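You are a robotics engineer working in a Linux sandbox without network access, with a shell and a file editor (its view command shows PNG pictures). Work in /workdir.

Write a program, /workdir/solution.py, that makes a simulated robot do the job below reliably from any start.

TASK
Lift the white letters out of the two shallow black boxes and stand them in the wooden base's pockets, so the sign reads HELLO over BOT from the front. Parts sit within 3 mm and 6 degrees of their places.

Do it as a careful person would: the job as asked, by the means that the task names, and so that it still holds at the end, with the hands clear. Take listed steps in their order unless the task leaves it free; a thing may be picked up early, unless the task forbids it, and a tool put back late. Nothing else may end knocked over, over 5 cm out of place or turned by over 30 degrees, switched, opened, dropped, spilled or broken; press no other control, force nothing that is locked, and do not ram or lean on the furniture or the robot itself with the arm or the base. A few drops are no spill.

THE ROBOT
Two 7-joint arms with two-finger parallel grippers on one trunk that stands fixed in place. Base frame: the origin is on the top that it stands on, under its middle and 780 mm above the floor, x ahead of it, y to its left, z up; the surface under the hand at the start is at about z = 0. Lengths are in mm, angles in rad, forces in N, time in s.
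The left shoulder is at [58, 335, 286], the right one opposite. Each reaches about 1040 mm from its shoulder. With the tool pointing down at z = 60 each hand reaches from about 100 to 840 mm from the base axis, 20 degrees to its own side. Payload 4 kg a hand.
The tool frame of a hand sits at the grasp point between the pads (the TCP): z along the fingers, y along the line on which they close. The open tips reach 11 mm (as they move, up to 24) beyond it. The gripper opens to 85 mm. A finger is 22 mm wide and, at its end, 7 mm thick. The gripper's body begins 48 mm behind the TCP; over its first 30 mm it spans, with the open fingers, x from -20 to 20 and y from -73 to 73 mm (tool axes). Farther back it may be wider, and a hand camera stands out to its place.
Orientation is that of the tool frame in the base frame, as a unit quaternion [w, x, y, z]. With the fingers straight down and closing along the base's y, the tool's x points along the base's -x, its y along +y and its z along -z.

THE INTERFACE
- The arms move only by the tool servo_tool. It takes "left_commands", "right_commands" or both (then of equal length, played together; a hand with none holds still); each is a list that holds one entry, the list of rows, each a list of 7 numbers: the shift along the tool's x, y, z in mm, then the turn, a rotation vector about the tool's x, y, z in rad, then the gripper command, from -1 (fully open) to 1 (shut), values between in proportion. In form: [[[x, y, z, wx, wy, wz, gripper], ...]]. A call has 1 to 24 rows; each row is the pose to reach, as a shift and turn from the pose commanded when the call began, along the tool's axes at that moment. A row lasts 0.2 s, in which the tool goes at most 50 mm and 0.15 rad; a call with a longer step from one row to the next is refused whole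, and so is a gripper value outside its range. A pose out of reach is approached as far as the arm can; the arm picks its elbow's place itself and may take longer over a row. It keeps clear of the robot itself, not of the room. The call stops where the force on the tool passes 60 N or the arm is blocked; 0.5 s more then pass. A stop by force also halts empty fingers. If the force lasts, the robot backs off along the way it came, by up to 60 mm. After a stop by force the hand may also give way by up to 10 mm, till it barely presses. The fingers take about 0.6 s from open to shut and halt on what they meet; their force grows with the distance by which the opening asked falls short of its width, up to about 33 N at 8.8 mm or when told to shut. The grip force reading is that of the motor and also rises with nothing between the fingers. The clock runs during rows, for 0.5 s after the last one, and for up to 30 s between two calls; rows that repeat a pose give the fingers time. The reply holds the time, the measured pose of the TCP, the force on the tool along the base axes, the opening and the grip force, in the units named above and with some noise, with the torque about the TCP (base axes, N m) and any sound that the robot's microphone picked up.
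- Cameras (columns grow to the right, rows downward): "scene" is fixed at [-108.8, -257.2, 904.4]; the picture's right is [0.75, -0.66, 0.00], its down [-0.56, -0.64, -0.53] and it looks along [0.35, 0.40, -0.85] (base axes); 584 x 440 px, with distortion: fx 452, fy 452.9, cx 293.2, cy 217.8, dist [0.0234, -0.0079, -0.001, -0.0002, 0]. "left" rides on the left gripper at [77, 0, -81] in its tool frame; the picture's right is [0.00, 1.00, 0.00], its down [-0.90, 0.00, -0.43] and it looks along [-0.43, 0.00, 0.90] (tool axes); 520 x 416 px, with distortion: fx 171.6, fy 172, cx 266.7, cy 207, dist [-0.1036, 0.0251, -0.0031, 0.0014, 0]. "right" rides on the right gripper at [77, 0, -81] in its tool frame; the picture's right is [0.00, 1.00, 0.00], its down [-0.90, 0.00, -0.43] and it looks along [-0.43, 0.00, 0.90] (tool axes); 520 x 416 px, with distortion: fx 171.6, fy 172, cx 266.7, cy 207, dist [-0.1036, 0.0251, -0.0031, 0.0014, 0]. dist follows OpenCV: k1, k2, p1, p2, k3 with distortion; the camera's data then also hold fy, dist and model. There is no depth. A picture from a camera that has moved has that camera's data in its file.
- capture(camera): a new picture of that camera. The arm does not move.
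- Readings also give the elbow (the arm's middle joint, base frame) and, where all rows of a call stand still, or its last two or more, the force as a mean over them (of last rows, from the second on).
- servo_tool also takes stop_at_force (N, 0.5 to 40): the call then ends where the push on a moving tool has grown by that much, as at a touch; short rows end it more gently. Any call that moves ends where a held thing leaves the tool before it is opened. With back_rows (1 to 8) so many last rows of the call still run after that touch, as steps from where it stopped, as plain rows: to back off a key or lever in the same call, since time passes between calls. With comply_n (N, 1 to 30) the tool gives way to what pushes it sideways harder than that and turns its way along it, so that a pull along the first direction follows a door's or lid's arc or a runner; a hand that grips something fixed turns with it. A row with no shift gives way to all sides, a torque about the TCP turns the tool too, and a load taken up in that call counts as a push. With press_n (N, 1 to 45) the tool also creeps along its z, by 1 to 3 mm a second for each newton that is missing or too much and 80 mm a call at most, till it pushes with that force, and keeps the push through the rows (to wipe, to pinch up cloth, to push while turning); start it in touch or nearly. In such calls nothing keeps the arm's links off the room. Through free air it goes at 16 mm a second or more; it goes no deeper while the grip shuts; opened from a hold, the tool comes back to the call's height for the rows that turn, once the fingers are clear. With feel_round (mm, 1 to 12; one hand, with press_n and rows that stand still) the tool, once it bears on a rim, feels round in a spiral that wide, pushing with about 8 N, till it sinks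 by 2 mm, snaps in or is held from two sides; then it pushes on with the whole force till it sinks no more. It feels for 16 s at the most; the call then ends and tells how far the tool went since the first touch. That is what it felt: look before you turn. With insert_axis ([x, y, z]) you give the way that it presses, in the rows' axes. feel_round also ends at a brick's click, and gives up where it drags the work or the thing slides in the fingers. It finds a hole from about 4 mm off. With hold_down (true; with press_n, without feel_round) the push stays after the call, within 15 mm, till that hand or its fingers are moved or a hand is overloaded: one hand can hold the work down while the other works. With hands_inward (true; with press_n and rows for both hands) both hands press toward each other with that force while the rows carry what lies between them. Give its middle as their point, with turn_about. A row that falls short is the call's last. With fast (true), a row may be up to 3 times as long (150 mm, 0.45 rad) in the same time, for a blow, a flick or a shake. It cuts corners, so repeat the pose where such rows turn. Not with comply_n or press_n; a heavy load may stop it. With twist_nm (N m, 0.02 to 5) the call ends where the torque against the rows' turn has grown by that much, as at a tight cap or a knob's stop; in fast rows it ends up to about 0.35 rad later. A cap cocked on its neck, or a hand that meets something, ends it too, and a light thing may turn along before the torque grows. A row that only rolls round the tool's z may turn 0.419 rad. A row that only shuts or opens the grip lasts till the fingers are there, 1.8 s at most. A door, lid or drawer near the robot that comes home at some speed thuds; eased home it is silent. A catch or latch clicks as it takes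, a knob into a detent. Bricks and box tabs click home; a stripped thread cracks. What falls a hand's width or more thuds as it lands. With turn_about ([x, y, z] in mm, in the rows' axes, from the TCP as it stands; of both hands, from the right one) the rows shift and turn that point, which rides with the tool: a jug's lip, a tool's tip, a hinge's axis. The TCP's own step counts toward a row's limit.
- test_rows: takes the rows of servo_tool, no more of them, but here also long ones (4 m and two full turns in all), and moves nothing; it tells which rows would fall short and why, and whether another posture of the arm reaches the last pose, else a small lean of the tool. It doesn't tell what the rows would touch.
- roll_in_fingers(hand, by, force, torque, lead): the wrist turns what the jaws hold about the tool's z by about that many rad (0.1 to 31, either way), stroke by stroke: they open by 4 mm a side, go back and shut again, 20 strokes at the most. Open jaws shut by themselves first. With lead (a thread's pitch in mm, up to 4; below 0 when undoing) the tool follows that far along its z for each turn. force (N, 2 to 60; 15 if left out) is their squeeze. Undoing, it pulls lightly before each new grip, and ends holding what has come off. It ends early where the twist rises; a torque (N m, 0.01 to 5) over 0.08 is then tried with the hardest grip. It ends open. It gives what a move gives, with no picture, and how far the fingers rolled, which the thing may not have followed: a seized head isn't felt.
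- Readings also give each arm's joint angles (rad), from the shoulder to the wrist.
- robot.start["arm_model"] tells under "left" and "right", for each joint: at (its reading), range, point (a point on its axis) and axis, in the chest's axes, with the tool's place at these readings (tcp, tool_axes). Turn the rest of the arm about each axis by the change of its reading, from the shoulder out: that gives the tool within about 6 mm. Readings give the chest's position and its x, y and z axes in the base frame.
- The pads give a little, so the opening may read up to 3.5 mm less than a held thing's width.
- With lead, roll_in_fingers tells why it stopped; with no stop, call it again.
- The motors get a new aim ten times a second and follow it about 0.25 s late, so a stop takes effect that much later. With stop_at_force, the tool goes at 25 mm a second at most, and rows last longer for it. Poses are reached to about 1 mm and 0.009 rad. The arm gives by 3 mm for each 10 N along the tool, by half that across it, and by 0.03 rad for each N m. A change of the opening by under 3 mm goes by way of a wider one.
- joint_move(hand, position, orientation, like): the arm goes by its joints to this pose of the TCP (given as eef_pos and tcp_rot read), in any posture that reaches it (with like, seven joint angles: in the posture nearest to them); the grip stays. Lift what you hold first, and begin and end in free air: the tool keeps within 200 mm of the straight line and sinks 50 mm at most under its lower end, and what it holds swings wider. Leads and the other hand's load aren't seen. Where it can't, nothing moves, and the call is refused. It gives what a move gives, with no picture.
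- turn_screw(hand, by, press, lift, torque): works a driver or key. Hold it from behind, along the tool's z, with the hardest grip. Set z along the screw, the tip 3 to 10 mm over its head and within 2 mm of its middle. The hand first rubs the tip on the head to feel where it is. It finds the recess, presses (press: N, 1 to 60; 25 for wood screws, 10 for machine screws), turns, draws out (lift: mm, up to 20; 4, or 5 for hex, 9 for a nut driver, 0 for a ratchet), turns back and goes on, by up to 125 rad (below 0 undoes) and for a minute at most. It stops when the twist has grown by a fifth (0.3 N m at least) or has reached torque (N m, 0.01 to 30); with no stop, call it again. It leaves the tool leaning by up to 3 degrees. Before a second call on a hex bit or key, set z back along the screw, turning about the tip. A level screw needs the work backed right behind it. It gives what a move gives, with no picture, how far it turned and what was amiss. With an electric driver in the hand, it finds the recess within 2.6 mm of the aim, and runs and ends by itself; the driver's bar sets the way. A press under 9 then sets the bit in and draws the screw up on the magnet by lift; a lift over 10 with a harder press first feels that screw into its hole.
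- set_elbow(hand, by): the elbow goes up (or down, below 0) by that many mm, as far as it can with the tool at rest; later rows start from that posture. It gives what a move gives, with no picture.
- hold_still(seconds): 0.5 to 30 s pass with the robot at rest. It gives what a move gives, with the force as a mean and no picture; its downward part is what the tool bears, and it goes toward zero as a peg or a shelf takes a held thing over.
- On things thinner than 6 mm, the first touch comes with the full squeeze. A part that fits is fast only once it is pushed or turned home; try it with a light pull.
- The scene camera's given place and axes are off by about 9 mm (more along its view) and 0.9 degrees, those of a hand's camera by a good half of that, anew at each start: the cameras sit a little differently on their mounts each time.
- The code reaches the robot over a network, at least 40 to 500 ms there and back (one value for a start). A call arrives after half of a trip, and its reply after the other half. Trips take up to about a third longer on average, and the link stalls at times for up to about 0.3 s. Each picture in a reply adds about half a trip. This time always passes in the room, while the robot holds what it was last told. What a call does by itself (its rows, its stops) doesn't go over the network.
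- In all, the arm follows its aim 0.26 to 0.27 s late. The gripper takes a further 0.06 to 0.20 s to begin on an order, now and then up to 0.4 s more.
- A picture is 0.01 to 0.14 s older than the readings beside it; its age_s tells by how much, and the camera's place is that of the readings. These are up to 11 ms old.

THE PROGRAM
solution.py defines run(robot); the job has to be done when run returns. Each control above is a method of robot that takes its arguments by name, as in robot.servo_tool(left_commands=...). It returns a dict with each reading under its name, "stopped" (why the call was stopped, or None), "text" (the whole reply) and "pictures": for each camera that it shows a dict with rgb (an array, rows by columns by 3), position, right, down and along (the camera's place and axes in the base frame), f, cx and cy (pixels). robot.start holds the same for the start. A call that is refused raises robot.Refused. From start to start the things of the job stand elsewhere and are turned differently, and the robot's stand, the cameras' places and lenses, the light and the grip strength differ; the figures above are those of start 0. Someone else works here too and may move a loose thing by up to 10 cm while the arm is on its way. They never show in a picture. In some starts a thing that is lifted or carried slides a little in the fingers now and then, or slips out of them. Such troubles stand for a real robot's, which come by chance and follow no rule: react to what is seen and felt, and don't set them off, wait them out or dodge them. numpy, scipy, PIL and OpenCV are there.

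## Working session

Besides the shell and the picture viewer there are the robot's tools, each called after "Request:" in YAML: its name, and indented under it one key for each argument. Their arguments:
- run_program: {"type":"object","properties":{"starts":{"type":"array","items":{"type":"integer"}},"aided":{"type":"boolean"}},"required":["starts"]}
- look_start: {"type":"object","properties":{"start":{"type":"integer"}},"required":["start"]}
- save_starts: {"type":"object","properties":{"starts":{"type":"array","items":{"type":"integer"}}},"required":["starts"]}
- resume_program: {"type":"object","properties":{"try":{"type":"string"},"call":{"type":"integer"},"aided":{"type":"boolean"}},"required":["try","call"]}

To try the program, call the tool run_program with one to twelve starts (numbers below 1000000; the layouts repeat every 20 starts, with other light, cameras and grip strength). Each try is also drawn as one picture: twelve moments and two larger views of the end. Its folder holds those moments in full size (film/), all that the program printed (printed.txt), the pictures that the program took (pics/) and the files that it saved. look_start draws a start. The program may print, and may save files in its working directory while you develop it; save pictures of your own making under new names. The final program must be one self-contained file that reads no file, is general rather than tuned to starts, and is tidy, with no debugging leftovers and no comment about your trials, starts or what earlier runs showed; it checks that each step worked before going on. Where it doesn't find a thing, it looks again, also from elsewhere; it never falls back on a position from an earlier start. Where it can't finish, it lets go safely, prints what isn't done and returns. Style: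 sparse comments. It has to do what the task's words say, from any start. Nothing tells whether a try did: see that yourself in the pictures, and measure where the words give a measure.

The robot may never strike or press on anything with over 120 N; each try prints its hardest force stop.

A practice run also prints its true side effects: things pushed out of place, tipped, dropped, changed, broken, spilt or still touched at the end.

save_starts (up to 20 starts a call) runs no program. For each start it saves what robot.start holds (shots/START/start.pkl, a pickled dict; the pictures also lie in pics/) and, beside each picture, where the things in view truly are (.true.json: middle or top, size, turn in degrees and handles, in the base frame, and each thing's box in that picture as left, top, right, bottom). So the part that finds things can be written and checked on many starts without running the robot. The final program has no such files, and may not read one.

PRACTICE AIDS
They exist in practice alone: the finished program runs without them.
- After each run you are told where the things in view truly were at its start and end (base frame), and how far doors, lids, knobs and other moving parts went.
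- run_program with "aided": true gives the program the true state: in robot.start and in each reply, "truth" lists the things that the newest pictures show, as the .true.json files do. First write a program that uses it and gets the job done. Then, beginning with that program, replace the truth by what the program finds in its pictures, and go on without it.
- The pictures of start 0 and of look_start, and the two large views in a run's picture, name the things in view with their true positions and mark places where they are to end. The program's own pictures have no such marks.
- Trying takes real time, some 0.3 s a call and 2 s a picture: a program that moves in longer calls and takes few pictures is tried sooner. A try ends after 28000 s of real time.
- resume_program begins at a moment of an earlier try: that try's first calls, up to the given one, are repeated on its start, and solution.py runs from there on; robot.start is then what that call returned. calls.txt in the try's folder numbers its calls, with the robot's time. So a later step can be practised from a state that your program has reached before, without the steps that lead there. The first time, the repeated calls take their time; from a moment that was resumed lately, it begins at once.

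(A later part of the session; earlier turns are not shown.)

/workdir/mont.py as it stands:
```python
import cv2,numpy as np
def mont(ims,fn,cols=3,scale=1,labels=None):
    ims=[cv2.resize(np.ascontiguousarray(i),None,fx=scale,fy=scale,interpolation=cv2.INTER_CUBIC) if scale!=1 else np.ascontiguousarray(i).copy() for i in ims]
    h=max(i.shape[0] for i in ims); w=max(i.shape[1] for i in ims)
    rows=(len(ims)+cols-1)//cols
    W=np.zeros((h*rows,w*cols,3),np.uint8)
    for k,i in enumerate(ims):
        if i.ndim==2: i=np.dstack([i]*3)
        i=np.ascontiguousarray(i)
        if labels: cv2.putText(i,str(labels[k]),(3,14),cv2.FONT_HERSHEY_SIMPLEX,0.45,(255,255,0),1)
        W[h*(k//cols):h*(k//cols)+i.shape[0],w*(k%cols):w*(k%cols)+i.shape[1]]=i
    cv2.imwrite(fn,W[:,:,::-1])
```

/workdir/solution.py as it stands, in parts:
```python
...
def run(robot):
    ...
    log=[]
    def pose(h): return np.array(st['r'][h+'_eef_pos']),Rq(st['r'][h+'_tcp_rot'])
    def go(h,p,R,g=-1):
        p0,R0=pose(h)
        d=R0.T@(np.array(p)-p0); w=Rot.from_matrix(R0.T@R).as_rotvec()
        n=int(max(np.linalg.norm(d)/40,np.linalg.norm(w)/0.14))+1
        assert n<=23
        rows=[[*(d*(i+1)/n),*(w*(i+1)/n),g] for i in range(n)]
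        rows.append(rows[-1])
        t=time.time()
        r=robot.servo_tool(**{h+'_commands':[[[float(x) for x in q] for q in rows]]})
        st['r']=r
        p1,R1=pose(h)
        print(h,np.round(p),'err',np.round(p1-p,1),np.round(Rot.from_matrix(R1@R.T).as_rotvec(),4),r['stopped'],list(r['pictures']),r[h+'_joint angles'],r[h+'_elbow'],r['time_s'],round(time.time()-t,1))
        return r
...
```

View /workdir/v/a.png

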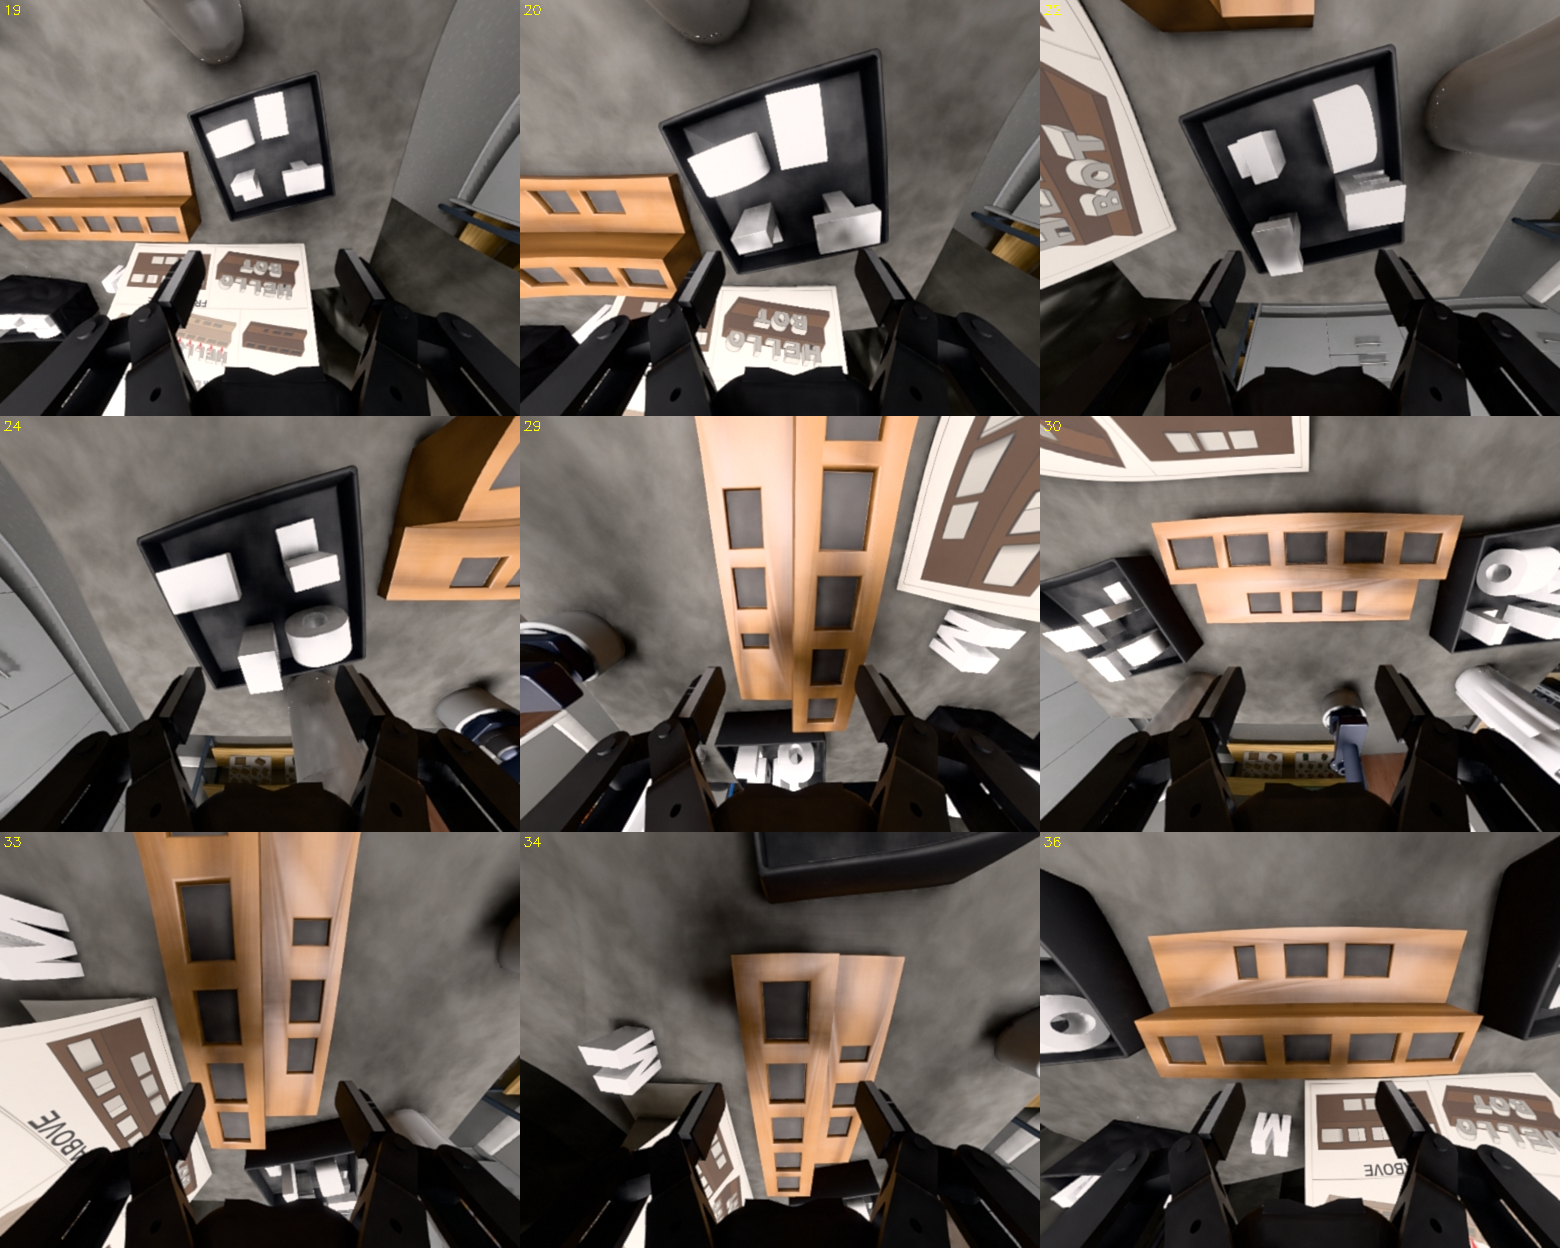

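```bash
cd /workdir; python3 -c "
import pickle,numpy as np
from mont import mont
L=pickle.load(open('runs/003_start17/log.pkl','rb'))
g=lambda i:L[i][2]['pictures'][L[i][1]]['rgb']
mont([g(33)[20:220,140:350],g(36)[90:290,180:390],g(22)[70:270,170:380],g(24)[85:285,150:360]],'v/a.png',cols=2,scale=3.5)
for s in range(8):
    d=pickle.load(open(f'shots/{s}/start.pkl','rb'))
    for c in ('left','right','scene'):
        p=d['pictures'][c]; print(s,c,p['f'],p['fy'],p['cx'],p['cy'],p['dist'],p['rgb'].shape)
for s in range(20):
    d=pickle.load(open(f'shots/{s}/start.pkl','rb'))
    print(s,d['left_joint angles'],d['right_joint angles'], d['left_tcp_rot'],d['right_tcp_rot'])
"
```

```text
0 left 171.6 172.0 266.7 207.0 [-0.1036  0.0251 -0.0031  0.0014  0.    ] (416, 520, 3)
0 right 171.6 172.0 266.7 207.0 [-0.1036  0.0251 -0.0031  0.0014  0.    ] (416, 520, 3)
0 scene 452.0 452.9 293.2 217.8 [ 0.0234 -0.0079 -0.001  -0.0002  0.    ] (440, 584, 3)
1 left 171.6 172.0 266.7 207.0 [-0.1036  0.0251 -0.0031  0.0014  0.    ] (416, 520, 3)
1 right 171.6 172.0 266.7 207.0 [-0.1036  0.0251 -0.0031  0.0014  0.    ] (416, 520, 3)
1 scene 570.9 572.0 293.2 217.8 [ 0.0234 -0.0079 -0.001  -0.0002  0.    ] (440, 584, 3)
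2 left 171.6 172.0 266.7 207.0 [-0.1036  0.0251 -0.0031  0.0014  0.    ] (416, 520, 3)
2 right 171.6 172.0 266.7 207.0 [-0.1036  0.0251 -0.0031  0.0014  0.    ] (416, 520, 3)
2 scene 585.8 586.9 293.2 217.8 [ 0.0234 -0.0079 -0.001  -0.0002  0.    ] (440, 584, 3)
3 left 171.6 172.0 266.7 207.0 [-0.1036  0.0251 -0.0031  0.0014  0.    ] (416, 520, 3)
3 right 171.6 172.0 266.7 207.0 [-0.1036  0.0251 -0.0031  0.0014  0.    ] (416, 520, 3)
3 scene 505.0 505.9 293.2 217.8 [ 0.0234 -0.0079 -0.001  -0.0002  0.    ] (440, 584, 3)
4 left 171.6 172.0 266.7 207.0 [-0.1036  0.0251 -0.0031  0.0014  0.    ] (416, 520, 3)
4 right 171.6 172.0 266.7 207.0 [-0.1036  0.0251 -0.0031  0.0014  0.    ] (416, 520, 3)
4 scene 576.1 577.2 293.2 217.8 [ 0.0234 -0.0079 -0.001  -0.0002  0.    ] (440, 584, 3)
5 left 171.6 172.0 266.7 207.0 [-0.1036  0.0251 -0.0031  0.0014  0.    ] (416, 520, 3)
5 right 171.6 172.0 266.7 207.0 [-0.1036  0.0251 -0.0031  0.0014  0.    ] (416, 520, 3)
5 scene 585.8 586.9 293.2 217.8 [ 0.0234 -0.0079 -0.001  -0.0002  0.    ] (440, 584, 3)
6 left 171.6 172.0 266.7 207.0 [-0.1036  0.0251 -0.0031  0.0014  0.    ] (416, 520, 3)
6 right 171.6 172.0 266.7 207.0 [-0.1036  0.0251 -0.0031  0.0014  0.    ] (416, 520, 3)
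6 scene 465.3 466.2 293.2 217.8 [ 0.0234 -0.0079 -0.001  -0.0002  0.    ] (440, 584, 3)
7 left 171.6 172.0 266.7 207.0 [-0.1036  0.0251 -0.0031  0.0014  0.    ] (416, 520, 3)
7 right 171.6 172.0 266.7 207.0 [-0.1036  0.0251 -0.0031  0.0014  0.    ] (416, 520, 3)
7 scene 469.4 470.2 293.2 217.8 [ 0.0234 -0.0079 -0.001  -0.0002  0.    ] (440, 584, 3)
0 [-0.342, 0.452, -0.833, 1.517, 0.34, 1.323, 2.616] [0.068, 0.302, -0.546, 1.396, 0.159, 1.484, 2.532] [0.0, 0.0, 1.0, 0.0] [0.002, 0.001, 1.0, 0.0]
1 [0.459, 0.702, -0.286, 0.934, 0.183, 1.525, 2.452] [0.874, 0.436, 1.557, 1.773, -0.445, 1.381, -2.372] [0.0, 0.0, 1.0, 0.0] [0.0, 0.0, 1.0, 0.0]
2 [-0.188, 0.251, -0.661, 1.735, 0.166, 1.21, 2.625] [-0.045, 0.328, -0.702, 1.436, 0.211, 1.452, 2.487] [0.002, 0.0, 1.0, 0.0] [0.0, 0.0, 1.0, 0.0]
3 [0.428, 0.215, -0.309, 1.532, 0.066, 1.405, 2.402] [2.049, -0.531, 1.264, 1.761, 0.504, 1.557, 2.304] [0.0, 0.0, 1.0, 0.0] [0.001, 0.001, 1.0, 0.0]
4 [0.88, 0.649, 0.175, 0.86, -0.105, 1.639, 2.395] [-0.361, 0.333, 0.358, 1.515, -0.119, 1.314, -2.41] [0.0, 0.0, 1.0, 0.0] [0.0, 0.0, 1.0, 0.0]
5 [0.841, 0.578, 0.229, 0.859, -0.126, 1.717, 2.475] [0.476, 0.281, 1.061, 1.473, -0.244, 1.531, -2.564] [0.0, 0.0, 1.0, 0.0] [0.0, 0.0, 1.0, 0.0]
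6 [0.316, 0.389, -0.36, 1.354, 0.136, 1.422, 2.471] [-0.796, 0.686, -1.532, 1.63, 0.688, 1.499, 2.358] [0.0, 0.0, 1.0, 0.0] [0.0, 0.001, 1.0, 0.0]
7 [-0.007, 0.222, -0.496, 1.496, 0.106, 1.45, 2.649] [0.019, 0.394, -0.654, 1.576, 0.248, 1.257, 2.428] [0.0, 0.0, 1.0, 0.0] [0.0, 0.0, 1.0, 0.0]
8 [0.452, 0.696, -0.3, 0.899, 0.19, 1.567, 2.456] [0.531, 0.279, 1.11, 1.578, -0.251, 1.44, -2.545] [0.0, 0.0, 1.0, 0.0] [0.0, 0.0, 1.0, 0.0]
9 [0.529, 0.229, -0.22, 1.419, 0.051, 1.497, 2.395] [-0.485, 0.541, -1.084, 1.55, 0.489, 1.346, 2.491] [0.0, 0.0, 1.0, 0.0] [0.0, 0.0, 1.0, -0.001]
10 [0.803, 0.583, 0.12, 0.876, -0.066, 1.686, 2.433] [-0.447, 0.412, 0.37, 1.276, -0.147, 1.48, -2.34] [0.0, 0.0, 1.0, 0.0] [0.0, 0.0, 1.0, 0.0]
11 [0.435, 0.222, -0.314, 1.494, 0.068, 1.436, 2.389] [2.073, -0.569, 1.276, 1.822, 0.543, 1.513, 2.258] [0.0, 0.0, 1.0, 0.0] [0.0, 0.0, 1.0, 0.0]
12 [0.419, 0.67, -0.309, 0.935, 0.19, 1.56, 2.475] [0.328, 0.581, 0.909, 1.365, -0.456, 1.408, -2.573] [0.0, 0.0, 1.0, 0.0] [0.001, 0.0, 1.0, 0.0]
13 [0.557, 0.726, -0.143, 0.791, 0.096, 1.63, 2.482] [0.396, 0.452, 1.035, 1.504, -0.389, 1.407, -2.484] [0.0, 0.0, 1.0, 0.0] [0.001, 0.0, 1.0, 0.0]
14 [0.229, 0.623, -0.506, 1.115, 0.288, 1.47, 2.461] [-0.852, 0.576, -1.384, 1.536, 0.567, 1.497, 2.597] [0.0, 0.0, 1.0, 0.0] [0.001, 0.0, 1.0, 0.0]
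15 [0.567, 0.49, -0.185, 1.009, 0.087, 1.649, 2.417] [-0.871, 0.66, -1.583, 1.616, 0.66, 1.541, 2.403] [0.0, 0.0, 1.0, 0.0] [0.0, 0.0, 1.0, 0.0]
16 [0.838, 0.632, 0.145, 0.754, -0.087, 1.758, 2.405] [-0.237, 0.511, 0.531, 1.361, -0.258, 1.337, -2.37] [0.0, 0.0, 1.0, 0.0] [0.0, 0.0, 1.0, 0.0]
17 [-0.002, 0.428, -0.721, 1.566, 0.293, 1.258, 2.375] [2.049, -0.531, 1.253, 1.74, 0.503, 1.581, 2.304] [0.0, 0.0, 1.0, 0.0] [0.001, 0.001, 1.0, 0.0]
18 [0.595, 0.431, -0.044, 1.131, 0.017, 1.58, 2.506] [1.995, -0.55, 1.194, 1.759, 0.508, 1.6, 2.3] [0.0, 0.0, 1.0, 0.0] [0.0, 0.0, 1.0, 0.0]
19 [0.635, 0.571, -0.206, 0.876, 0.112, 1.703, 2.347] [0.843, 0.141, 1.321, 1.599, -0.136, 1.506, -2.656] [0.0, 0.0, 1.0, 0.0] [0.001, 0.0, 1.0, -0.001]
```

View /workdir/v/a.png

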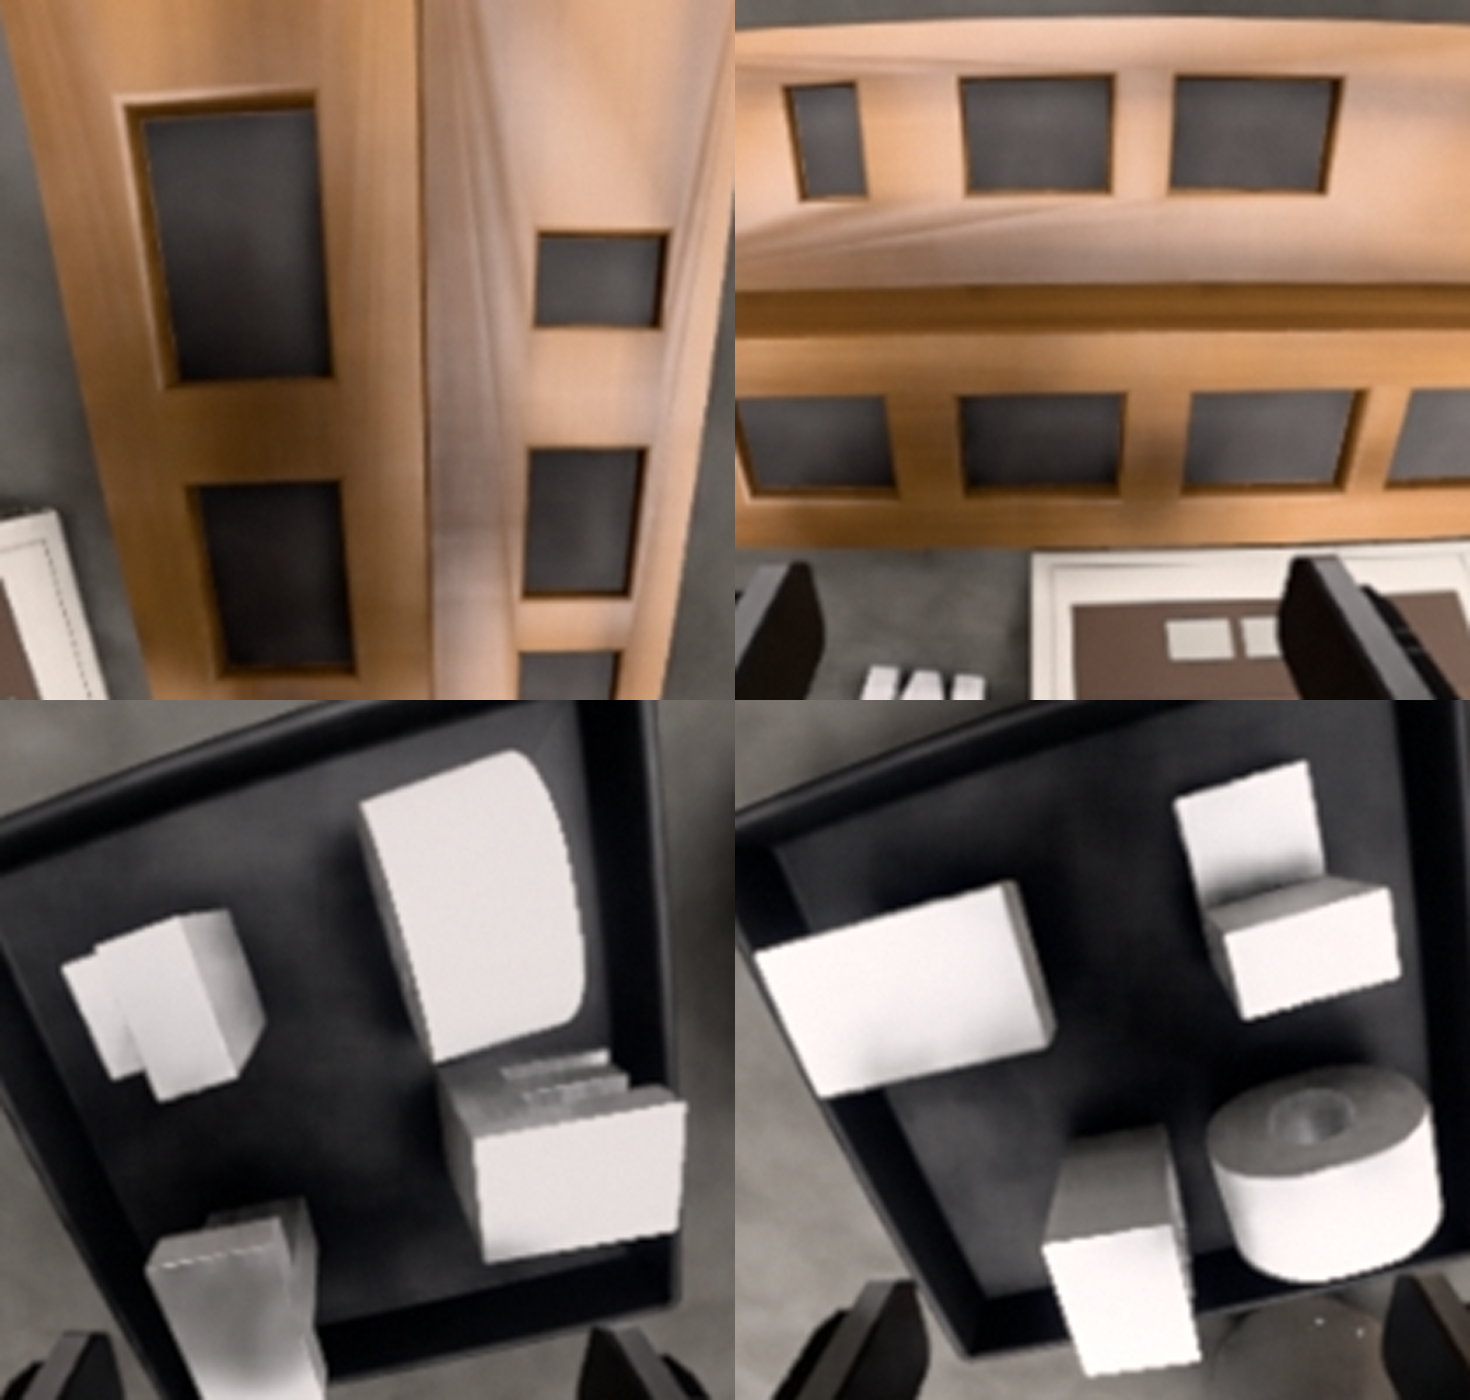

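```bash
cd /workdir; cat > kin.py <<'E'
import numpy as np
from scipy.spatial.transform import Rotation as Rot
def rot(v): return Rot.from_rotvec(v).as_matrix()
def log(R): return Rot.from_matrix(R).as_rotvec()
def axis_rot(a,t):
    K=np.array([[0,-a[2],a[1]],[a[2],0,-a[0]],[-a[1],a[0],0]])
    return np.eye(3)+np.sin(t)*K+(1-np.cos(t))*K@K
DOWN=np.diag([-1.,1,-1])
def down(yaw,pitch=0,roll=0):
    return rot([0,0,np.radians(yaw)])@DOWN@rot([np.radians(roll),0,0])@rot([0,np.radians(pitch),0])
class Kin:
    def __init__(s,start,h):
        m=start['arm_model'][h]; c=np.array(start['chest position']); A=np.array(start['chest axes']).T
        s.at=np.array(m['at']); s.lim=np.array(m['range'])
        s.pt=np.array(m['point'])@A.T+c; s.ax=np.array(m['axis'])@A.T; s.ax/=np.linalg.norm(s.ax,axis=1)[:,None]
        s.tcp=A@np.array(m['tcp'])+c; s.R=A@np.array(m['tool_axes']).T
    def fk(s,q):
        R=np.eye(3); t=np.zeros(3); P=[];W=[]
        for i in range(7):
            P.append(R@s.pt[i]+t); W.append(R@s.ax[i])
            Q=axis_rot(s.ax[i],q[i]-s.at[i]); t=t+R@(s.pt[i]-Q@s.pt[i]); R=R@Q
        return R@s.tcp+t,R@s.R,np.array(P),np.array(W)
    def ik(s,p,R,q0=None):
        if q0 is None:
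            az=np.arctan2(*(p-309*R[:,2]-s.pt[0])[1::-1])
            q=np.array([az*s.ax[0,2],0.3,0,1.8,0,1.04,0]); 
            _,R0,_,W=s.fk(q); q[6]=log(R@R0.T)@W[6]
        else: q=q0.copy()
        free=[0,1,3,4,5,6]
        for it in range(60):
            p1,R1,P,W=s.fk(q)
            e=np.r_[(p-p1)/300,log(R@R1.T)]
            if np.abs(e).max()<1e-4: break
            J=np.c_[np.cross(W,p1-P)/300,W].T[:,free]
            d=np.linalg.solve(J.T@J+1e-4*np.eye(6),J.T@e)
            q[free]+=d*min(1,0.4/np.abs(d).max())
        q[6]=(q[6]+np.pi)%(2*np.pi)-np.pi
        return q,np.abs(e).max()
E
cat > t.py <<'E'
import pickle,json
from kin import *
np.set_printoptions(precision=2,suppress=True,linewidth=200)
d=pickle.load(open('shots/17/start.pkl','rb'))
K={h:Kin(d,h) for h in('left','right')}
for h in K:
    p,R,P,W=K[h].fk(np.zeros(7)); print(h,p,'\n',R,'\n',np.c_[P,W])
print(K['left'].fk([-1.693, -0.012, -1.19, 2.48, -0.021, 0.663, 0.515])[:2])
for s in range(20):
    T={}
    for c in ['scene','left','right']:
        for t in json.load(open(f'shots/{s}/pics/000_{c}.true.json'))['things']:
            T[(t['name'],tuple(t['centre']))]=t
    for k,t in sorted(T.items()):
        if t['size'][1]!=34: continue
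        p=np.array([*t['centre'][:2],92.])
        own='left' if p[1]>0 else 'right'
        r=np.linalg.norm(p[:2]-K[own].pt[0,:2])
        if r>225: continue
        out=[]
        for h in (own,'left' if own=='right' else 'right'):
          for roll in ((0,5) if h==own else (0,)):
            best=None
            for b in sorted(range(-50,51,2),key=abs):
              for ro in {roll,-roll}:
                q,e=K[h].ik(p,down(t['yaw'],b,ro))
                if e<1e-3 and 0.25<q[3]<2.49: best=(b,q); break
              if best: break
            out.append((h,roll,best[0] if best else None))
        print(s,t['name'],p[:2],t['yaw'],round(r),out)
E
python3 t.py
```

```text
left [  60.12  328.47 1330.39] 
 [[-1. -0. -0.]
 [ 0. -1. -0.]
 [-0. -0.  1.]] 
 [[  60.17  329.89  157.5     0.      0.     -1.  ]
 [  60.17  335.29  285.8     0.      1.      0.  ]
 [  60.16  341.67  496.21    0.      0.      1.  ]
 [  60.19  335.28  706.59    0.      1.      0.  ]
 [  60.19  328.85  915.04   -0.     -0.      1.  ]
 [  60.2   328.72 1020.89    0.      1.      0.  ]
 [  60.14  328.48 1188.39   -0.     -0.      1.  ]]
right [  60.13 -328.73 1330.42] 
 [[-1. -0. -0.]
 [ 0. -1. -0.]
 [-0. -0.  1.]] 
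 [[  60.03 -330.11  157.5     0.      0.      1.  ]
 [  60.04 -335.52  285.8     0.      1.      0.  ]
 [  60.05 -341.88  496.2     0.     -0.     -1.  ]
 [  60.07 -335.47  706.62    0.      1.      0.  ]
 [  60.11 -329.14  914.98    0.     -0.     -1.  ]
 [  60.12 -328.99 1020.92    0.      1.      0.  ]
 [  60.09 -328.76 1188.32    0.      0.     -1.  ]]
(array([225.51, 407.94, 149.81]), array([[ 1.,  0.,  0.],
       [ 0., -1., -0.],
       [ 0.,  0., -1.]]))
0 letter b [ 187. -222.] -103.0 167 [('right', 0, -16), ('right', 5, -12), ('left', 0, 0)]
0 letter o [214. 428.] -82.0 182 [('left', 0, -18), ('left', 5, -10), ('right', 0, 12)]
1 letter b [ 282. -308.] 174.0 223 [('right', 0, -2), ('right', 5, 0), ('left', 0, 0)]
1 letter e [201. 396.] 89.0 156 [('left', 0, 26), ('left', 5, 20), ('right', 0, -4)]
1 letter l [282. 309.] 0.0 223 [('left', 0, 2), ('left', 5, 2), ('right', 0, 0)]
1 letter o [200. 310.] -88.0 141 [('left', 0, 38), ('left', 5, 32), ('right', 0, 0)]
1 letter t [270. 411.] -121.0 225 [('left', 0, -2), ('left', 5, 0), ('right', 0, 10)]
2 letter b [ 255. -237.] -79.0 216 [('right', 0, -8), ('right', 5, 0), ('left', 0, 0)]
3 letter b [ 222. -293.] -113.0 166 [('right', 0, -18), ('right', 5, -14), ('left', 0, 0)]
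3 letter e [243. 437.] 119.0 212 [('left', 0, 20), ('left', 5, 0), ('right', 0, -18)]
4 letter b [ 236. -412.] 102.0 194 [('right', 0, -12), ('right', 5, -6), ('left', 0, 8)]
4 letter e [229. 260.] 84.0 183 [('left', 0, -22), ('left', 5, -12), ('right', 0, 0)]
4 letter l [ 238. -342.] -91.0 178 [('right', 0, 32), ('right', 5, 24), ('left', 0, 0)]
5 letter b [ 279. -381.] -109.0 225 [('right', 0, -6), ('right', 5, 0), ('left', 0, -6)]
5 letter e [265. 362.] 68.0 207 [('left', 0, 8), ('left', 5, 0), ('right', 0, -2)]
5 letter o [222. 273.] -43.0 172 [('left', 0, 12), ('left', 5, 10), ('right', 0, 0)]
6 letter b [ 246. -289.] 160.0 190 [('right', 0, -10), ('right', 5, -6), ('left', 0, 0)]
6 letter o [243. 385.] -95.0 191 [('left', 0, -16), ('left', 5, -8), ('right', 0, 4)]
8 letter b [ 275. -395.] -91.0 225 [('right', 0, 4), ('right', 5, 0), ('left', 0, -8)]
8 letter e [275. 349.] -53.0 216 [('left', 0, 6), ('left', 5, 0), ('right', 0, 0)]
8 letter l [ 261. -294.] 82.0 204 [('right', 0, 12), ('right', 5, 0), ('left', 0, 0)]
9 letter e [210. 425.] 98.0 177 [('left', 0, 20), ('left', 5, 12), ('right', 0, -10)]
9 letter o [222. 340.] -79.0 162 [('left', 0, 34), ('left', 5, 26), ('right', 0, 0)]
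10 letter b [ 202. -456.] 11.0 190 [('right', 0, 12), ('right', 5, 6), ('left', 0, None)]
10 letter e [206. 304.] -86.0 148 [('left', 0, 34), ('left', 5, 28), ('right', 0, 0)]
10 letter l [ 190. -357.] -117.0 133 [('right', 0, -36), ('right', 5, -32), ('left', 0, 0)]
10 letter o [202. 201.] -86.0 192 [('left', 0, 10), ('left', 5, 6), ('right', 0, 0)]
10 letter o [ 273. -387.] -9.0 220 [('right', 0, 2), ('right', 5, 2), ('left', 0, -14)]
11 letter e [230. 424.] 106.0 194 [('left', 0, 20), ('left', 5, 8), ('right', 0, -12)]
11 letter l [ 254. -224.] -67.0 221 [('right', 0, -10), ('right', 5, 0), ('left', 0, 0)]
11 letter o [254. 341.] -71.0 194 [('left', 0, 18), ('left', 5, 6), ('right', 0, 0)]
12 letter b [ 240. -335.] -140.0 180 [('right', 0, -12), ('right', 5, -10), ('left', 0, 0)]
12 letter e [208. 387.] 112.0 158 [('left', 0, -40), ('left', 5, -34), ('right', 0, -4)]
12 letter l [ 234. -235.] -91.0 198 [('right', 0, -12), ('right', 5, -4), ('left', 0, 0)]
12 letter o [260. 311.] -113.0 201 [('left', 0, -14), ('left', 5, -2), ('right', 0, 0)]
13 letter b [ 213. -343.] -82.0 154 [('right', 0, 32), ('right', 5, 26), ('left', 0, 0)]
13 letter e [264. 402.] -135.0 216 [('left', 0, -4), ('left', 5, 0), ('right', 0, 10)]
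13 letter l [ 203. -258.] -85.0 160 [('right', 0, -26), ('right', 5, -20), ('left', 0, 0)]
13 letter o [227. 326.] -87.0 167 [('left', 0, 34), ('left', 5, 28), ('right', 0, 0)]
14 letter e [235. 442.] 80.0 208 [('left', 0, 6), ('left', 5, 2), ('right', 0, -14)]
14 letter o [207. 358.] -76.0 150 [('left', 0, 40), ('left', 5, 34), ('right', 0, 0)]
15 letter b [ 279. -329.] -154.0 219 [('right', 0, -2), ('right', 5, 0), ('left', 0, 0)]
15 letter e [241. 415.] 86.0 200 [('left', 0, 10), ('left', 5, 4), ('right', 0, -10)]
15 letter l [ 257. -252.] -85.0 212 [('right', 0, -10), ('right', 5, 0), ('left', 0, 0)]
15 letter o [223. 326.] -107.0 163 [('left', 0, -28), ('left', 5, -22), ('right', 0, 0)]
16 letter b [ 244. -365.] -110.0 187 [('right', 0, -24), ('right', 5, -14), ('left', 0, 0)]
16 letter e [264. 342.] 101.0 204 [('left', 0, -18), ('left', 5, 0), ('right', 0, 0)]
16 letter l [ 265. -269.] 134.0 214 [('right', 0, -6), ('right', 5, 0), ('left', 0, 0)]
17 letter b [ 254. -297.] -83.0 197 [('right', 0, -26), ('right', 5, -10), ('left', 0, 0)]
17 letter e [188. 415.] -169.0 154 [('left', 0, -16), ('left', 5, -16), ('right', 0, 22)]
17 letter l [ 245. -211.] -86.0 220 [('right', 0, -4), ('right', 5, 0), ('left', 0, 0)]
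17 letter o [216. 357.] -72.0 158 [('left', 0, 34), ('left', 5, 28), ('right', 0, 0)]
18 letter b [ 207. -326.] -115.0 147 [('right', 0, -28), ('right', 5, -22), ('left', 0, 0)]
18 letter e [272. 379.] 103.0 217 [('left', 0, -18), ('left', 5, 0), ('right', 0, -6)]
18 letter h [ 272. -347.] 164.0 213 [('right', 0, -4), ('right', 5, -2), ('left', 0, 0)]
18 letter l [ 231. -246.] -144.0 191 [('right', 0, -8), ('right', 5, -8), ('left', 0, 0)]
19 letter e [211. 295.] 91.0 155 [('left', 0, -32), ('left', 5, -26), ('right', 0, 0)]
19 letter l [ 273. -394.] -74.0 222 [('right', 0, 4), ('right', 5, 0), ('left', 0, -8)]
19 letter o [212. 209.] -86.0 194 [('left', 0, 10), ('left', 5, 6), ('right', 0, 0)]
19 letter t [274. 271.] 164.0 222 [('left', 0, -2), ('left', 5, -2), ('right', 0, 0)]
```

```bash
cd /workdir; cat > explore2.py <<'E'
import sys; sys.path.insert(0,'/workdir')
import numpy as np, pickle, os, time
from kin import *
np.set_printoptions(precision=2,suppress=True,linewidth=200)
def Rq(q): return Rot.from_quat([q[1],q[2],q[3],q[0]]).as_matrix()
def qR(R): x=Rot.from_matrix(R).as_quat(); return [float(x[3]),*map(float,x[:3])]
def run(robot):
    st={'r':robot.start}; LOG=[]
    K={h:Kin(robot.start,h) for h in('left','right')}
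    cmd={}; grip={'left':-1,'right':-1}
    def pose(h): return np.array(st['r'][h+'_eef_pos']),Rq(st['r'][h+'_tcp_rot'])
    def rep(h,tag,p,R):
        r=st['r']; p1,R1=pose(h)
        print(tag,h,np.round(p),'err',np.round(p1-p,1),np.round(log(R1@R.T)*1000),r['stopped'],np.array(r[h+'_joint angles']),r['time_s'],r[h+'_gripper_width'])
    def jm(h,p,R):
        p=np.array(p,float); q,e=K[h].ik(p,R)
        try: st['r']=robot.joint_move(hand=h,position=p.tolist(),orientation=qR(R),like=q.tolist())
        except robot.Refused as x: print('refused',h,p,q,x); return False
        cmd[h]=(p,R); print('   want',q,e); rep(h,'jm',p,R); return True
    def rowsto(h,p,R,g):
        p0,R0=cmd[h]
        d=R0.T@(np.array(p)-p0); w=log(R0.T@R)
        n=int(max(np.linalg.norm(d)/40,np.linalg.norm(w)/0.14))+1
        return [[float(x) for x in [*(d*(i+1)/n),*(w*(i+1)/n),g]] for i in range(n)]
    def go(h,p,R,g=None,hold=1):
        if g is not None: grip[h]=g
        p=np.array(p,float)
        rows=rowsto(h,p,R,grip[h]); rows+=[rows[-1]]*hold
        st['r']=robot.servo_tool(**{h+'_commands':[rows]}); cmd[h]=(p,R); rep(h,'go',p,R)
    def test(h,p,R):
        r=robot.test_rows(**{h+'_commands':[rowsto(h,p,R,grip[h])[-1:]]}); print('TEST',h,p,r['text'],{k:v for k,v in r.items() if k not in('text','truth')})
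    def snap(h,tag):
        r=robot.capture(camera=h); r['state']={k:v for k,v in st['r'].items() if k not in('pictures','truth')}; LOG.append((tag,h,r))
    T={}
    for t in robot.start['truth']: T.setdefault(t['name'],[]).append(t)
    b=np.array([215.,-70]); C={'left':np.array([243.,252]),'right':np.array([232.,-418])}
    for h in K:
        cmd[h]=pose(h); p,R=cmd[h]; go(h,[p[0],p[1],420],R)
    def park(h):
        s=1 if h=='left' else -1
        jm(h,[210,s*560,480],down(s*100))
    park('right'); park('left'); snap('left','park'); snap('right','park'); snap('scene','park')
    for h in K:
        s=1 if h=='left' else -1
        c=C[h]
        def view(c,yaw,z,off,tag,pitch=0):
            R=down(yaw,pitch); p=np.array([c[0],c[1],z])-down(yaw)[:,0]*off
            if jm(h,p,R): snap(h,tag)
        view(c,180,300,60,'box')
        go(h,cmd[h][0],cmd[h][1],hold=3)
        for yaw in (90,135,180,225,270): view(c,yaw,190,50,'box')
        for yaw in (90,135,180,225,270): view(c,yaw,170,-45,'box',20)
        view(c,180,260,60,'box')
        for yaw in (s*90,s*135,180)+((s*45,0) if 1 else ()):
            view(b,yaw,230,50,'base'); 
            view(b,yaw,150,40,'base')
        view(b,s*90,200,50,'base')
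        for dy in (-130,0,130):
            view(b+[20,dy],s*90,130,40,'base')
            p,R=cmd[h]
            go(h,p+[0,0,-10],R); go(h,p+[2,0,-10],R); go(h,p+[3,0,-10],R); go(h,p+[3,0,-10],R,hold=4); go(h,p,R)
        view(b,s*90,260,50,'base')
        # cross reach
        tgt,yaw=(([190,-357],63) if h=='left' else ([206,304],-86))
        if jm(h,[*tgt,200],down(yaw)):
            snap(h,'cross'); snap('scene','cross')
            test(h,[*tgt,90],down(yaw))
            go(h,[*tgt,135],down(yaw)); snap(h,'cross')
            go(h,[*tgt,260],down(yaw))
        view(b,s*90,300,50,'base')
        tgt,yaw,be=(([206,304],94,-34) if h=='left' else ([190,-357],-117,-36))
        for y,bb in ((yaw,be),(yaw+180,-be),(yaw,-be)):
            if jm(h,[*tgt,220],down(y,bb)): test(h,[*tgt,90],down(y,bb))
        park(h)
    # gripper outline
    jm('right',[330,-100,300],down(180)); 
    jm('left',[330,130,330],down(-90+360,0)) 
    jm('left',[330,110,330],down(90,65))
    jm('left',[330,110,300],down(90,-65))
    snap('left','grip')
    pickle.dump(LOG,open('log.pkl','wb'))
E
sed -i '/# gripper outline/,/snap(.left.,.grip.)/d' explore2.py
python3 - <<'E'
from kin import *
print(down(0,20)[:,2], down(0,20)@[77,0,-81])
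E
cp explore2.py solution.py
```

```text
[-0.34202014  0.         -0.93969262] [-44.65270019   0.         102.45065332]
```

```bash
cd /workdir; sed -i "s/view(c,yaw,170,-45,'box',20)/view(c,yaw,145,10,'side',-25)/" explore2.py; cp explore2.py solution.py
```

```text
(no output)
```

Request:
run_program:
  starts: [10]
  aided: true

```text
start 10: the program ran to its end; ended at 392 s after 171 calls; force stops 0; side effects: none; picture: runs/004_start10/film.png
truly, at the start (base frame, mm): letter h middle [263.0, -472.0, 66.0], turned -95.0 degrees; letter e middle [206.0, 304.0, 66.0], turned -86.0 degrees; letter l middle [190.0, -357.0, 66.0], turned -117.0 degrees; letter l middle [282.0, 212.0, 66.0], turned -10.0 degrees; letter o middle [202.0, 201.0, 66.0], turned -86.0 degrees; letter b middle [202.0, -456.0, 66.0], turned 11.0 degrees; letter o middle [273.0, -387.0, 66.0], turned -9.0 degrees; letter t middle [283.0, 288.0, 66.0], turned -92.0 degrees; letter w middle [559.0, -484.0, 72.0], turned -101.0 degrees; sign leaflet middle [450.0, 135.0, 133.0], turned -90.0 degrees; letter m middle [461.0, -138.0, 30.0], turned -98.0 degrees; letter a middle [540.0, -414.0, 72.0], turned -11.0 degrees; small letter s middle [603.0, -430.0, 64.0], turned -14.0 degrees; letter box middle [566.0, -433.0, 47.0], turned -102.0 degrees; letter r middle [541.0, -354.0, 72.0], turned -101.0 degrees; stepped sign base middle [215.0, -70.0, 39.0], turned -90.0 degrees
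truly, at the end (base frame, mm): letter h middle [263.0, -472.0, 66.0], turned -95.0 degrees; letter e middle [206.0, 304.0, 66.0], turned -86.0 degrees; letter l middle [190.0, -357.0, 66.0], turned -117.0 degrees; letter l middle [282.0, 212.0, 66.0], turned -10.0 degrees; letter o middle [202.0, 201.0, 66.0], turned -86.0 degrees; letter b middle [202.0, -456.0, 66.0], turned 11.0 degrees; letter o middle [273.0, -387.0, 66.0], turned -9.0 degrees; letter t middle [307.0, 307.0, 66.0], turned -92.0 degrees
.08  0.43 -0.03  1.95  0.02  0.76  0.45] 335.3 85.4
go right [235.  20. 120.] err [0.3 0.6 0.1] [-1.  1. -0.] None [ 1.08  0.45 -0.03  1.96  0.02  0.73  0.45] 337.4 85.4
go right [237.  20. 120.] err [0.1 0.4 0.3] [-1.  1. -0.] None [ 1.07  0.45 -0.03  1.96  0.02  0.73  0.45] 338.8 85.4
go right [238.  20. 120.] err [0.5 0.5 0.4] [-1.  1. -0.] None [ 1.07  0.45 -0.03  1.96  0.02  0.73  0.46] 340.1 85.4
go right [238.  20. 120.] err [0.5 0.5 0.4] [-1.  1. -0.] None [ 1.07  0.45 -0.03  1.96  0.02  0.73  0.46] 342.0 85.4
go right [235.  20. 130.] err [ 0.2  0.1 -0.7] [-1.  1. -0.] None [ 1.08  0.43 -0.04  1.95  0.02  0.76  0.45] 343.4 85.4
   want [ 0.93 -0.05  0.    2.07  0.    1.12  0.64] 5.299666597882909e-06
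jm right [ 215. -120.  260.] err [0.3 0.2 0.2] [ 1.  1. -3.] None [ 0.91 -0.05 -0.02  2.07 -0.    1.12  0.65] 345.9 85.4
   want [1.34 0.93 0.   0.73 0.   1.48 0.3 ] 4.33585036413812e-07
jm right [206. 304. 200.] err [-0.2  0.2 -0.5] [-4. -2.  2.] None [ 1.33  0.94 -0.03  0.72  0.03  1.49  0.29] 351.1 85.4
TEST right [206, 304, 90] every row is in reach {'stopped': None, 'every row is in reach': '', 'pictures': {}}
go right [206. 304. 135.] err [ 0.4 -1.4  0. ] [-1. -1.  2.] None [ 1.33  0.97 -0.04  0.86  0.04  1.31  0.28] 354.5 85.4
go right [206. 304. 260.] err [-0.5 -0.2  0.7] [-1. -1.  2.] None [ 1.33  0.93 -0.04  0.53  0.04  1.68  0.29] 357.1 85.4
   want [ 0.93 -0.09  0.    1.97  0.    1.26  0.64] 1.1353684518553564e-05
jm right [ 215. -120.  300.] err [ 0.1 -0.2 -0.1] [ 4.  1. -0.] None [ 0.93 -0.09  0.    1.97 -0.    1.26  0.65] 361.9 85.4
   want [0.56 0.1  0.   2.31 0.32 1.3  0.36] 1.77953586444346e-08
jm right [ 190. -357.  220.] err [-0.3 -0.3 -0.4] [ 4.  1. -4.] None [ 0.54  0.1  -0.01  2.31  0.32  1.3   0.37] 364.7 85.4
TEST right [190, -357, 90] every row is in reach {'stopped': None, 'every row is in reach': '', 'pictures': {}}
   want [ 0.56  0.1   0.    2.31  0.32  1.3  -2.78] 2.1005863528272445e-08
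jm right [ 190. -357.  220.] err [-0.3 -0.2 -0.4] [-0.  4.  2.] None [ 0.62  0.1   0.07  2.31  0.31  1.3  -2.77] 375.3 85.4
TEST right [190, -357, 90] every row is in reach {'stopped': None, 'every row is in reach': '', 'pictures': {}}
refused right [ 190. -357.  220.] [-1.33 -0.03  0.    2.45 -0.42  1.25  2.67] it found no way there; nothing moved
   want [-1.   -0.07  0.    1.37  0.    1.84  2.39] 2.5289587839931e-06
jm right [ 210. -560.  480.] err [0.4 0.  0. ] [-1.  4.  3.] None [-0.84 -0.07  0.13  1.37  0.01  1.84  2.38] 392.3 85.4
```

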